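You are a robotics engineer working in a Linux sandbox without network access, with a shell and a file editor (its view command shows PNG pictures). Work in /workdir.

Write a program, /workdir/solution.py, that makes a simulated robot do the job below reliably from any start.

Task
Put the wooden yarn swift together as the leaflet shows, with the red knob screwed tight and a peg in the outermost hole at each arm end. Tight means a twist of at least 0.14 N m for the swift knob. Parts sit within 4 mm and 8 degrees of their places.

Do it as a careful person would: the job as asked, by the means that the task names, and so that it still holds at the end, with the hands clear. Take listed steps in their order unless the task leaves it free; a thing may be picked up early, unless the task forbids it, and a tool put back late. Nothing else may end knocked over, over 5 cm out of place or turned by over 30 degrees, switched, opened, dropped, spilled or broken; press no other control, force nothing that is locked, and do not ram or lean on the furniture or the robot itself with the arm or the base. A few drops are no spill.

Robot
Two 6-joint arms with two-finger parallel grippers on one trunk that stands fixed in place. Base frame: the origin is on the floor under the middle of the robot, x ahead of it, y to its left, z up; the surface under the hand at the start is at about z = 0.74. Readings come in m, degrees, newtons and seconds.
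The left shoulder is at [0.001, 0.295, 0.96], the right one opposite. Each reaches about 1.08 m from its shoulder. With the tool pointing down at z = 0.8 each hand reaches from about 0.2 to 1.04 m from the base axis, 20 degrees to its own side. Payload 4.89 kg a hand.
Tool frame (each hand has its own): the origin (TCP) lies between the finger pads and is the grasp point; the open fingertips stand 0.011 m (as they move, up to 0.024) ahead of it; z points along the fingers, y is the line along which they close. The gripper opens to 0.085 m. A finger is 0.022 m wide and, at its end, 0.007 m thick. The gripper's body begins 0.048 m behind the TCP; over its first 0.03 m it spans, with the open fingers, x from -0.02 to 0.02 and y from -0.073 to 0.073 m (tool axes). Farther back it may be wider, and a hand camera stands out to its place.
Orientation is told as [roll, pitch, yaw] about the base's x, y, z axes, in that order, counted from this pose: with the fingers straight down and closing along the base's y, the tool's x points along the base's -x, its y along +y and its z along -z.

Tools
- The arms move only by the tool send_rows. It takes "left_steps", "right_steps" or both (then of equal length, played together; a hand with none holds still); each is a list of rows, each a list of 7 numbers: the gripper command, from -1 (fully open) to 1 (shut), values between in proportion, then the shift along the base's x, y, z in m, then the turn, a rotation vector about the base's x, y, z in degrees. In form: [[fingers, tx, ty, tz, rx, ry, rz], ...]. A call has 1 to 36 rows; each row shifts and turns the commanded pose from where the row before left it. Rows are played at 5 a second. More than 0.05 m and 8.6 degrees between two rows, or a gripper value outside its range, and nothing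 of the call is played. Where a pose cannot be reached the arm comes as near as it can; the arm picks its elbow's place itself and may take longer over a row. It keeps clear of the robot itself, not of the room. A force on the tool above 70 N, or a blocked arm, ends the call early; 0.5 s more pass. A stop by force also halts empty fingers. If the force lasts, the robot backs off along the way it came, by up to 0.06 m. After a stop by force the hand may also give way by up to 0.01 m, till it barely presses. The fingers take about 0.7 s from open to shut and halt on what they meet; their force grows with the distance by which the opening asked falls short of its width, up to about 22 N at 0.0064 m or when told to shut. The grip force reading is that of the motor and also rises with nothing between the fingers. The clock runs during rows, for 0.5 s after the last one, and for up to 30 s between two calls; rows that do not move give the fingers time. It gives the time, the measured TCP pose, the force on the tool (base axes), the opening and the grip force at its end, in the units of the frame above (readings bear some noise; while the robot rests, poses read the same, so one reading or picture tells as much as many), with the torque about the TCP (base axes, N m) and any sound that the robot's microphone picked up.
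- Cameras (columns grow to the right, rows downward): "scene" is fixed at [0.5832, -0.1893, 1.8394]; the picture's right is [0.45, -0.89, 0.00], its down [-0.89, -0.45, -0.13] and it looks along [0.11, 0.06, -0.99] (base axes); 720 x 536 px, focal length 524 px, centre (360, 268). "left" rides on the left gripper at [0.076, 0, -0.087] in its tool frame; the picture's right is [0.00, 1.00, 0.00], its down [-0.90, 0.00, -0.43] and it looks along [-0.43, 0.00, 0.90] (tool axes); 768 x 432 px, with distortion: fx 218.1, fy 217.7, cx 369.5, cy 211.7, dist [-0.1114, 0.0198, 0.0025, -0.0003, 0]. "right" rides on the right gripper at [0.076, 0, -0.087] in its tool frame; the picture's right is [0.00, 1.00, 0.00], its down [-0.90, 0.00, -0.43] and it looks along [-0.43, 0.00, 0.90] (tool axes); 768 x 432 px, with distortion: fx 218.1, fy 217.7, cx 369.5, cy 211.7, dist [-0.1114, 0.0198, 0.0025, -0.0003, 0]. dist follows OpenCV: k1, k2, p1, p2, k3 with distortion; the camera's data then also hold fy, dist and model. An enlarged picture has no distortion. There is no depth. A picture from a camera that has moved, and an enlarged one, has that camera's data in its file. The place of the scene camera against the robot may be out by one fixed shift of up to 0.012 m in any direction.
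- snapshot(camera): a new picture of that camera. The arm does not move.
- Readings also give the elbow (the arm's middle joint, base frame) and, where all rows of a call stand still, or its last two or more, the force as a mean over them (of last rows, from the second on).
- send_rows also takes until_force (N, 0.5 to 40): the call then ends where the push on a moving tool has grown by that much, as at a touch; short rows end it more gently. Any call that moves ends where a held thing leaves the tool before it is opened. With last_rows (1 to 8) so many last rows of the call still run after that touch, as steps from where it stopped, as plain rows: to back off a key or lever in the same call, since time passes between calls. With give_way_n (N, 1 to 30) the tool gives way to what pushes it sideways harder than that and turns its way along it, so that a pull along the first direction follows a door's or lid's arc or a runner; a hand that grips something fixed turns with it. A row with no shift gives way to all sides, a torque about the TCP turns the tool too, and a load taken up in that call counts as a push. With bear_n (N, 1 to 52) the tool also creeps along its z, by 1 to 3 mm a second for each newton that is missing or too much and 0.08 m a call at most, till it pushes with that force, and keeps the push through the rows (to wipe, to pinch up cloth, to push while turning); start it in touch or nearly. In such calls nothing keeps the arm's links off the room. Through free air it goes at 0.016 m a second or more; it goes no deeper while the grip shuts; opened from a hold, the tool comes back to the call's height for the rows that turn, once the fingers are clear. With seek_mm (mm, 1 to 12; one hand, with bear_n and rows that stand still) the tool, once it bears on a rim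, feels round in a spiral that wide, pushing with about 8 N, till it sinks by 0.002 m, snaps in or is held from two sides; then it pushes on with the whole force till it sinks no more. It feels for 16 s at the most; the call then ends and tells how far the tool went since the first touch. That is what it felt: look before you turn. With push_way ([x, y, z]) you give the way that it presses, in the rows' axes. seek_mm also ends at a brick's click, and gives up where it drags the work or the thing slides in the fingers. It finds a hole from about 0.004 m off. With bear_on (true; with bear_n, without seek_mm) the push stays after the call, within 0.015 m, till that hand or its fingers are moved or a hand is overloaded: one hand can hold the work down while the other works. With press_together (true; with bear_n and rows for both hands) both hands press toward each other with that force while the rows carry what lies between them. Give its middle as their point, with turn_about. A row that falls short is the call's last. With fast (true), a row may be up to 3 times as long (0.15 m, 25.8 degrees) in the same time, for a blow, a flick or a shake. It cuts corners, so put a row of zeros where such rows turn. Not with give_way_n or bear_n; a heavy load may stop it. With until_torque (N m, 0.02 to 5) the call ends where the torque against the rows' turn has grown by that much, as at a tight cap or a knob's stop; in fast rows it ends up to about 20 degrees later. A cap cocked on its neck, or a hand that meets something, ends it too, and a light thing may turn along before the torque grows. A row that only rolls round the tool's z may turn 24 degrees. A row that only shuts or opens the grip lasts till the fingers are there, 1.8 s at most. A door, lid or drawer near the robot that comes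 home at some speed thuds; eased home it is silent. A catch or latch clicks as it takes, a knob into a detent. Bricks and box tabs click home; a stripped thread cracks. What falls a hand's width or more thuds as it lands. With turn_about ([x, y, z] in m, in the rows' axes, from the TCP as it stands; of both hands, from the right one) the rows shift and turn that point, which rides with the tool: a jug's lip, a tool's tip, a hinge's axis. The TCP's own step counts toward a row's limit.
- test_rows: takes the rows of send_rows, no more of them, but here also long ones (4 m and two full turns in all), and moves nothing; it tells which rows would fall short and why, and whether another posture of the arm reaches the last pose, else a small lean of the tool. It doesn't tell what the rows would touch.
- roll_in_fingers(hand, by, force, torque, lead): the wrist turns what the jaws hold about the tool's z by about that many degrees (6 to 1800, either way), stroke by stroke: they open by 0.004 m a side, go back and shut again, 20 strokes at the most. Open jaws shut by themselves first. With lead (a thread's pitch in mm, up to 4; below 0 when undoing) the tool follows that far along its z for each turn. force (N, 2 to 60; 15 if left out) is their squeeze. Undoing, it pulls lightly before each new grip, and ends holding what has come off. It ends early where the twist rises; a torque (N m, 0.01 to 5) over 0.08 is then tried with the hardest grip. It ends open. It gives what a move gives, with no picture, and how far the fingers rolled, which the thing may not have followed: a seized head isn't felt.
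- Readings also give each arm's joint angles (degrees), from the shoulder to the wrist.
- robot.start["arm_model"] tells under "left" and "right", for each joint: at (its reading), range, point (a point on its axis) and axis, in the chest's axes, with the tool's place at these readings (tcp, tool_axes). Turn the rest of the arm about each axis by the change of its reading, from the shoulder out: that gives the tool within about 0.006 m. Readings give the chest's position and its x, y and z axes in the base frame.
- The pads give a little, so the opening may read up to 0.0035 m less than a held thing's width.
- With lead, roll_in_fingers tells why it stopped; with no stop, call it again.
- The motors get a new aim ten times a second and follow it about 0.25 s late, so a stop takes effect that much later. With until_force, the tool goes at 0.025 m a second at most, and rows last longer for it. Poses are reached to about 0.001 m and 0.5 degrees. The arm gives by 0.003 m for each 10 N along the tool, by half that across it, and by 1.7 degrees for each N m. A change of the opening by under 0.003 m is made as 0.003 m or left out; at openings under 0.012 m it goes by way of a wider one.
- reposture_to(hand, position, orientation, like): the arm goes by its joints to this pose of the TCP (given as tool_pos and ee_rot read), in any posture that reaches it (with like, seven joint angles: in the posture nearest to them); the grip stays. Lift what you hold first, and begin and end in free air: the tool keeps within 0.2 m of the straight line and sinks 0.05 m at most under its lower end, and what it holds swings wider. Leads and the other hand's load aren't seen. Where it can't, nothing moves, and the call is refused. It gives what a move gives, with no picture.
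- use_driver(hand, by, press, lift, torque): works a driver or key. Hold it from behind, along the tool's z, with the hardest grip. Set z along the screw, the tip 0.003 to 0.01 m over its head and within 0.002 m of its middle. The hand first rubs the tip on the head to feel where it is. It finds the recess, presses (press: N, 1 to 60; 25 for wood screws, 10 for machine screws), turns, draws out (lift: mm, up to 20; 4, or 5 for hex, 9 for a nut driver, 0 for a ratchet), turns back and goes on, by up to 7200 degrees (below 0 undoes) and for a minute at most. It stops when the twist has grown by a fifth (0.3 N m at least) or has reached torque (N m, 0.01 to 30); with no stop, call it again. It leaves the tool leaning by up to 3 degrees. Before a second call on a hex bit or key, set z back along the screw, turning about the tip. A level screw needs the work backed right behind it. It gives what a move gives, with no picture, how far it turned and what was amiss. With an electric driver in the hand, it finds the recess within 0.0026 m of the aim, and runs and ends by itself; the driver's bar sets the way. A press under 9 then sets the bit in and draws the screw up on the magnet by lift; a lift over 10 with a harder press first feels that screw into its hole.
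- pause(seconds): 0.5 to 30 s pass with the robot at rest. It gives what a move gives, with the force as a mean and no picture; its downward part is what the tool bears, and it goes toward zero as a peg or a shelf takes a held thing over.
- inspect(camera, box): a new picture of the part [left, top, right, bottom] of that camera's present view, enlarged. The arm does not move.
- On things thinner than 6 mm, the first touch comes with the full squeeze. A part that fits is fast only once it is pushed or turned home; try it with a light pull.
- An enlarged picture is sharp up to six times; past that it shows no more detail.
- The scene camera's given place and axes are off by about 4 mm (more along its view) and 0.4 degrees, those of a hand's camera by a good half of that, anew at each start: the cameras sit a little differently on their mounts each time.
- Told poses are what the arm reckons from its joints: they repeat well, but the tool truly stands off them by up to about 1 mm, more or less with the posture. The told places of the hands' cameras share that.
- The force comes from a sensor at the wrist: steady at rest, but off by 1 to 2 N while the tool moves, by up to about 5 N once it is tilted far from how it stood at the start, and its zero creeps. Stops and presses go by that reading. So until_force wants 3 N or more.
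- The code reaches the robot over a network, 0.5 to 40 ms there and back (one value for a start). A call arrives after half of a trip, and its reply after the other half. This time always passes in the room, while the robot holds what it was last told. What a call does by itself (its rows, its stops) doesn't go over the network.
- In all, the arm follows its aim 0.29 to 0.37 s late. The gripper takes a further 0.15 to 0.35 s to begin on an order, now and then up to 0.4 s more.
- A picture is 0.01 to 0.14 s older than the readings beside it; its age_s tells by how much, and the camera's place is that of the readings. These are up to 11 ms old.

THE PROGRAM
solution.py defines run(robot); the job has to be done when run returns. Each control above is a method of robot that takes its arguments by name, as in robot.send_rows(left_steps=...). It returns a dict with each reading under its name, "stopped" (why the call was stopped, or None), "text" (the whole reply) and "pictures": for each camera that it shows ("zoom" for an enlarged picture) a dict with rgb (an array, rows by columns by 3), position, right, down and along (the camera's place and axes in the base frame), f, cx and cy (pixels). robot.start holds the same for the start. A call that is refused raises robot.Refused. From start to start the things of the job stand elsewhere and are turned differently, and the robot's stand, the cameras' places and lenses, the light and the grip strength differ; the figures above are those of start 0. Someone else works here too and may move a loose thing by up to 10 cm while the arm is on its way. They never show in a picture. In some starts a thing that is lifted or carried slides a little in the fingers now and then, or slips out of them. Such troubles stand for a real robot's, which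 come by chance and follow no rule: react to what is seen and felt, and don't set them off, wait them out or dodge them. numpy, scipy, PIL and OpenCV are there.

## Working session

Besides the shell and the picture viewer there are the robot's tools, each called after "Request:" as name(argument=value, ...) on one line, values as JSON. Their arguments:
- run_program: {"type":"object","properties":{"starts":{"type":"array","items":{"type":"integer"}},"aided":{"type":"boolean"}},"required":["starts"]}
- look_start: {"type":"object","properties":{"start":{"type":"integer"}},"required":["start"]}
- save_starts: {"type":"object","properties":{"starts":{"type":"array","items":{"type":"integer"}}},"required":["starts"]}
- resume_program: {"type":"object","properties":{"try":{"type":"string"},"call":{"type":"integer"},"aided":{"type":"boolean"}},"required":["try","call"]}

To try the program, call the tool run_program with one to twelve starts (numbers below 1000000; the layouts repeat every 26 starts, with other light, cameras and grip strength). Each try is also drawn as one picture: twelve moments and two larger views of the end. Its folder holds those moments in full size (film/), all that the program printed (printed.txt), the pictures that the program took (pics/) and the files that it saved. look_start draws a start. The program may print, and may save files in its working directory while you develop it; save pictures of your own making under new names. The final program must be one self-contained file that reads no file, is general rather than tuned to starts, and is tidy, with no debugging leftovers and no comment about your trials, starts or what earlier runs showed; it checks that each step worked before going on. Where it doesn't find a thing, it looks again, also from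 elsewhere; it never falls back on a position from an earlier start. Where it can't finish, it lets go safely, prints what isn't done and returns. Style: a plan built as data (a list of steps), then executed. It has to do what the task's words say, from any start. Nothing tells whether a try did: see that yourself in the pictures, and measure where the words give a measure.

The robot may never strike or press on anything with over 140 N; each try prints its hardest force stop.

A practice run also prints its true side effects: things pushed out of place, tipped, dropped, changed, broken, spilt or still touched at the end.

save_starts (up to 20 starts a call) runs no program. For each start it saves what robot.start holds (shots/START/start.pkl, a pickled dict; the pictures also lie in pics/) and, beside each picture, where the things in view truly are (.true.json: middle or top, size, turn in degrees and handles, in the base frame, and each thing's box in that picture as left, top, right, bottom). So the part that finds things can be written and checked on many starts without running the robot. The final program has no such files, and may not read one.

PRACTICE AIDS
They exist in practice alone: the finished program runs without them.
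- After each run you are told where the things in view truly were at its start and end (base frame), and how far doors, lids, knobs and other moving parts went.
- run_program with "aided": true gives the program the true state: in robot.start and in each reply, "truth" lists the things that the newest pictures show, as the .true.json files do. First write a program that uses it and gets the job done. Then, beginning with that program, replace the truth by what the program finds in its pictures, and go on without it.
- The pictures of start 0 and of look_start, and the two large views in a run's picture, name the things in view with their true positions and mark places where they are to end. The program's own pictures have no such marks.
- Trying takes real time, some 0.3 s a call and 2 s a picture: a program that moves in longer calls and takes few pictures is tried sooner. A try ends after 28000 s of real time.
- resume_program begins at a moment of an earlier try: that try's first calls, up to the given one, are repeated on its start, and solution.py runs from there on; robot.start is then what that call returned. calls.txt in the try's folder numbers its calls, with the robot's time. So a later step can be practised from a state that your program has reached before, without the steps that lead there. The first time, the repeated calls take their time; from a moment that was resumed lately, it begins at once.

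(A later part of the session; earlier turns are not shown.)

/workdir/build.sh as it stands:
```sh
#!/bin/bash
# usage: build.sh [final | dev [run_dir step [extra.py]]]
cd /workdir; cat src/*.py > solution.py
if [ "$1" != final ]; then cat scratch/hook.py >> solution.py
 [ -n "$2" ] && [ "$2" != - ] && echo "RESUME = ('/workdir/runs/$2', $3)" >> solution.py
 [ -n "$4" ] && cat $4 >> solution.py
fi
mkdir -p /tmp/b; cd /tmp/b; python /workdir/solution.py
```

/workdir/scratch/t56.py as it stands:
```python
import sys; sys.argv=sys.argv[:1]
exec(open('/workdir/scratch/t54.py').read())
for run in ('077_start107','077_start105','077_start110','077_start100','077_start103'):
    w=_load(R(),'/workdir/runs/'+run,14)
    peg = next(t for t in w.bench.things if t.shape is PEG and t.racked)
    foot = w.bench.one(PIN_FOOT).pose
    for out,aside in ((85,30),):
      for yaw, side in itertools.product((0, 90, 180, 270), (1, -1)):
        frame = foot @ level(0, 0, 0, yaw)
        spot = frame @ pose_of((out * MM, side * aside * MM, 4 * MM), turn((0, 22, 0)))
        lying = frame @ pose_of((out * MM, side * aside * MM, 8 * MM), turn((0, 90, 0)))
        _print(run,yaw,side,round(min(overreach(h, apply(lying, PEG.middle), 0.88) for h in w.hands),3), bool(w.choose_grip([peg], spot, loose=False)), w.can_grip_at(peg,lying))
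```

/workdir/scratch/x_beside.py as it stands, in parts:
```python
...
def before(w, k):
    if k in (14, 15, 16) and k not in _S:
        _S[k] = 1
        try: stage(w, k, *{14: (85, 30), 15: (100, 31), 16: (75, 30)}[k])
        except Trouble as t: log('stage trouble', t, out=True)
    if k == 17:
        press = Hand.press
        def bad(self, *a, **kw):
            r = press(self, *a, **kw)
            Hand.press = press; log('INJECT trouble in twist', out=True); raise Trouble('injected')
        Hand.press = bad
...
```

```bash
cd /workdir; sed -i 's/for out,aside in ((85,30),):/for out,aside in ((50,29),(62,29)):/; s/_print(run,yaw/_print(out,run,yaw/; s/,.077_start110.,.077_start100.,.077_start103.//' scratch/t56.py; cd /tmp/b; timeout 400 python /workdir/scratch/t56.py; grep -n "^== 1[4-8]" /workdir/runs/077_start10[57]/log.txt
```

```text
50 077_start107 0 1 -0.065 True False
50 077_start107 0 -1 -0.115 False False
50 077_start107 90 1 -0.048 True False
50 077_start107 90 -1 -0.029 False False
50 077_start107 180 1 -0.193 True False
50 077_start107 180 -1 -0.137 False False
50 077_start107 270 1 -0.213 True False
50 077_start107 270 -1 -0.238 False False
62 077_start107 0 1 -0.059 True False
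62 077_start107 0 -1 -0.109 True False
62 077_start107 90 1 -0.037 True False
62 077_start107 90 -1 -0.018 True False
62 077_start107 180 1 -0.196 True False
62 077_start107 180 -1 -0.14 True False
62 077_start107 270 1 -0.224 True False
62 077_start107 270 -1 -0.249 True False
50 077_start105 0 1 -0.098 False False
50 077_start105 0 -1 -0.149 True False
50 077_start105 90 1 -0.079 False False
50 077_start105 90 -1 -0.061 True False
50 077_start105 180 1 -0.224 False False
50 077_start105 180 -1 -0.167 True False
50 077_start105 270 1 -0.246 False False
50 077_start105 270 -1 -0.27 True False
62 077_start105 0 1 -0.092 True False
62 077_start105 0 -1 -0.143 True False
62 077_start105 90 1 -0.068 True False
62 077_start105 90 -1 -0.05 True False
62 077_start105 180 1 -0.227 True False
62 077_start105 180 -1 -0.17 True False
62 077_start105 270 1 -0.257 True False
62 077_start105 270 -1 -0.281 True False
/workdir/runs/077_start105/log.txt:621:== 14 put in the first peg (call 306, t 779.4, real 1388)
/workdir/runs/077_start105/log.txt:658:== 15 put in the second peg (call 331, t 851.8, real 1580)
/workdir/runs/077_start105/log.txt:692:== 16 put in the third peg (call 353, t 915.6, real 1746)
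/workdir/runs/077_start105/log.txt:724:== 17 put in the fourth peg (call 373, t 971.2, real 1897)
/workdir/runs/077_start105/log.txt:759:== 18 square the arms and check the pegs (call 396, t 1029.3, real 2055)
/workdir/runs/077_start107/log.txt:482:== 14 put in the first peg (call 243, t 678.2, real 1231)
/workdir/runs/077_start107/log.txt:516:== 15 put in the second peg (call 265, t 741.8, real 1386)
/workdir/runs/077_start107/log.txt:549:== 16 put in the third peg (call 286, t 801.6, real 1543)
/workdir/runs/077_start107/log.txt:584:== 17 put in the fourth peg (call 309, t 868.0, real 1732)
/workdir/runs/077_start107/log.txt:620:== 18 square the arms and check the pegs (call 333, t 938.7, real 1943)
```

```bash
cd /workdir; sed -i 's/{14: (85, 30), 15: (100, 31), 16: (75, 30)}/{14: (62, 29), 15: (52, 29), 16: (60, 32)}/' scratch/x_beside.py; ./build.sh dev 077_start107 14 scratch/x_beside.py; tail -3 solution.py
```

```text
        Hand.press = bad
_wrap(Handler, 'choose_drag', lambda s, a, r, t: log('   DRAG', r[0].name, (r[3] * 1000).round(), 'lean', round(180 - slant(r[1].tool)), _ps(a[0].pose), out=True))
_wrap(Worker, 'turn_arms', lambda s, a, r, t: log('   TURN', a[0], r, out=True))
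```

Request:
resume_program(try="077_start107", call=243)

```text
start 107: the program ran to its end; ended at 3658 s after 1309 calls; force stops 0; side effects: none; picture: runs/078_start107/film.png
truly, at the start (base frame, m): 
truly, at the end (base frame, m): swift foot with axle middle [0.748, -0.134, 0.781], turned -45.0 degrees; swift cross foot middle [0.748, -0.134, 0.752], turned 45.0 degrees; swift hub middle [0.748, -0.134, 0.775], turned -176.0 degrees; swift arm middle [0.747, -0.134, 0.798], turned 179.0 degrees; swift arm middle [0.748, -0.134, 0.798], turned 89.0 degrees; yarn peg middle [0.938, -0.137, 0.842], turned -152.0 degrees; yarn peg middle [0.556, -0.131, 0.843], turned 128.0 degrees; yarn peg middle [0.75, 0.057, 0.842], turned 123.0 degrees; yarn peg middle [0.745, -0.325, 0.855], turned -61.0 degrees; brass washer middle [0.748, -0.134, 0.808], turned -76.0 degrees; swift knob middle [0.748, -0.134, 0.824], turned 8.0 degrees
 50 score 0.33 5s
   SEEK375 PEG guess [ 665. -865.] -> [ 615.9 -888.7  713.4] yaw 2.3 sl 15.0 tilt 15 score 0.00 5s
   SEEK376 PEG guess [ 832.8 -565.6] -> [ 902.  -549.8  784.4] yaw -153.1 sl 52.8 tilt 53 score 0.48 5s
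Trouble: the peg is lost or lies badly
== RECOVER call 1079 t 2596.5
   SEEK406 PEG guess [ 833.9 -557.8] -> [ 917.7 -539.5  774.5] yaw -152.2 sl 85.4 tilt 85 score 0.30 4s
   SEEK407 PEG guess [ 662.5 -870. ] -> [ 623.4 -888.7  698.2] yaw -0.1 sl 0.0 tilt 0 score 0.00 5s
   SEEK408 PEG guess [975. -75.] -> [949.5 -18.9 748. ] yaw -44.4 sl 88.1 tilt 88 score 0.88 5s
   TURN -35 True
   SEEK446 PEG guess [949.5 -18.9] -> [950.7 -19.  748. ] yaw -44.9 sl 89.6 tilt 90 score 0.97 5s
   TURN 0 True
Trouble: the peg slipped out of the fingers
== RECOVER call 1176 t 2833.8
   SEEK485 PEG guess [947.9  29.9] -> [907.4 -86.7 748. ] yaw -234.0 sl 89.7 tilt 90 score 0.94 5s
INJECT trouble in twist
Trouble: injected
== RECOVER call 1261 t 3054.7
   SEEK526 PEG guess [ 777.5 -302.5] -> [ 745.9 -327.1  804.1] yaw 0.0 sl 0.0 tilt 0 score 0.92 5s
Trouble: the peg is not where it was
== RECOVER call 1295 t 3125.2
   SEEK553 PEG guess [ 777.5 -302.5] -> [ 745.9 -327.1  804.2] yaw 0.0 sl 0.0 tilt 0 score 0.91 5s
Trouble: the peg is not where it was
== RECOVER call 1327 t 3190.7
   SEEK580 PEG guess [ 780.  -302.5] -> [ 746.  -327.1  804.2] yaw 0.0 sl 0.0 tilt 0 score 0.91 5s
Trouble: the peg is not where it was
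== RECOVER call 1359 t 3255.8
   SEEK607 PEG guess [ 777.5 -302.5] -> [ 746.3 -327.9  803.7] yaw 0.0 sl 0.0 tilt 0 score 0.82 5s
Trouble: the peg is not where it was
== RECOVER call 1390 t 3321.2
   SEEK634 PEG guess [ 777.5 -302.5] -> [ 746.1 -327.4  804.2] yaw 0.0 sl 0.0 tilt 0 score 0.89 5s
Trouble: the peg is not where it was
== RECOVER call 1422 t 3387.1
   SEEK661 PEG guess [ 777.5 -302.5] -> [ 746.  -327.2  804. ] yaw 0.0 sl 0.0 tilt 0 score 0.92 5s
Trouble: the peg is not where it was
== RECOVER call 1453 t 3451.8
   SEEK688 PEG guess [ 780. -300.] -> [ 745.8 -327.3  804. ] yaw 0.0 sl 0.0 tilt 0 score 0.93 5s
Trouble: the peg is not where it was
== RECOVER call 1485 t 3518.3
   SEEK715 PEG guess [ 777.5 -302.5] -> [ 746.1 -327.   803.8] yaw 0.0 sl 0.0 tilt 0 score 0.90 6s
Trouble: the peg is not where it was
== RECOVER call 1516 t 3583.9
   SEEK742 PEG guess [ 777.5 -302.5] -> [ 745.9 -327.1  803.8] yaw 0.0 sl 0.0 tilt 0 score 0.90 5s
Trouble: the peg is not where it was
FAILED in step 17 call 1547: <run_path>.Stuck: one step kept going wrong
```

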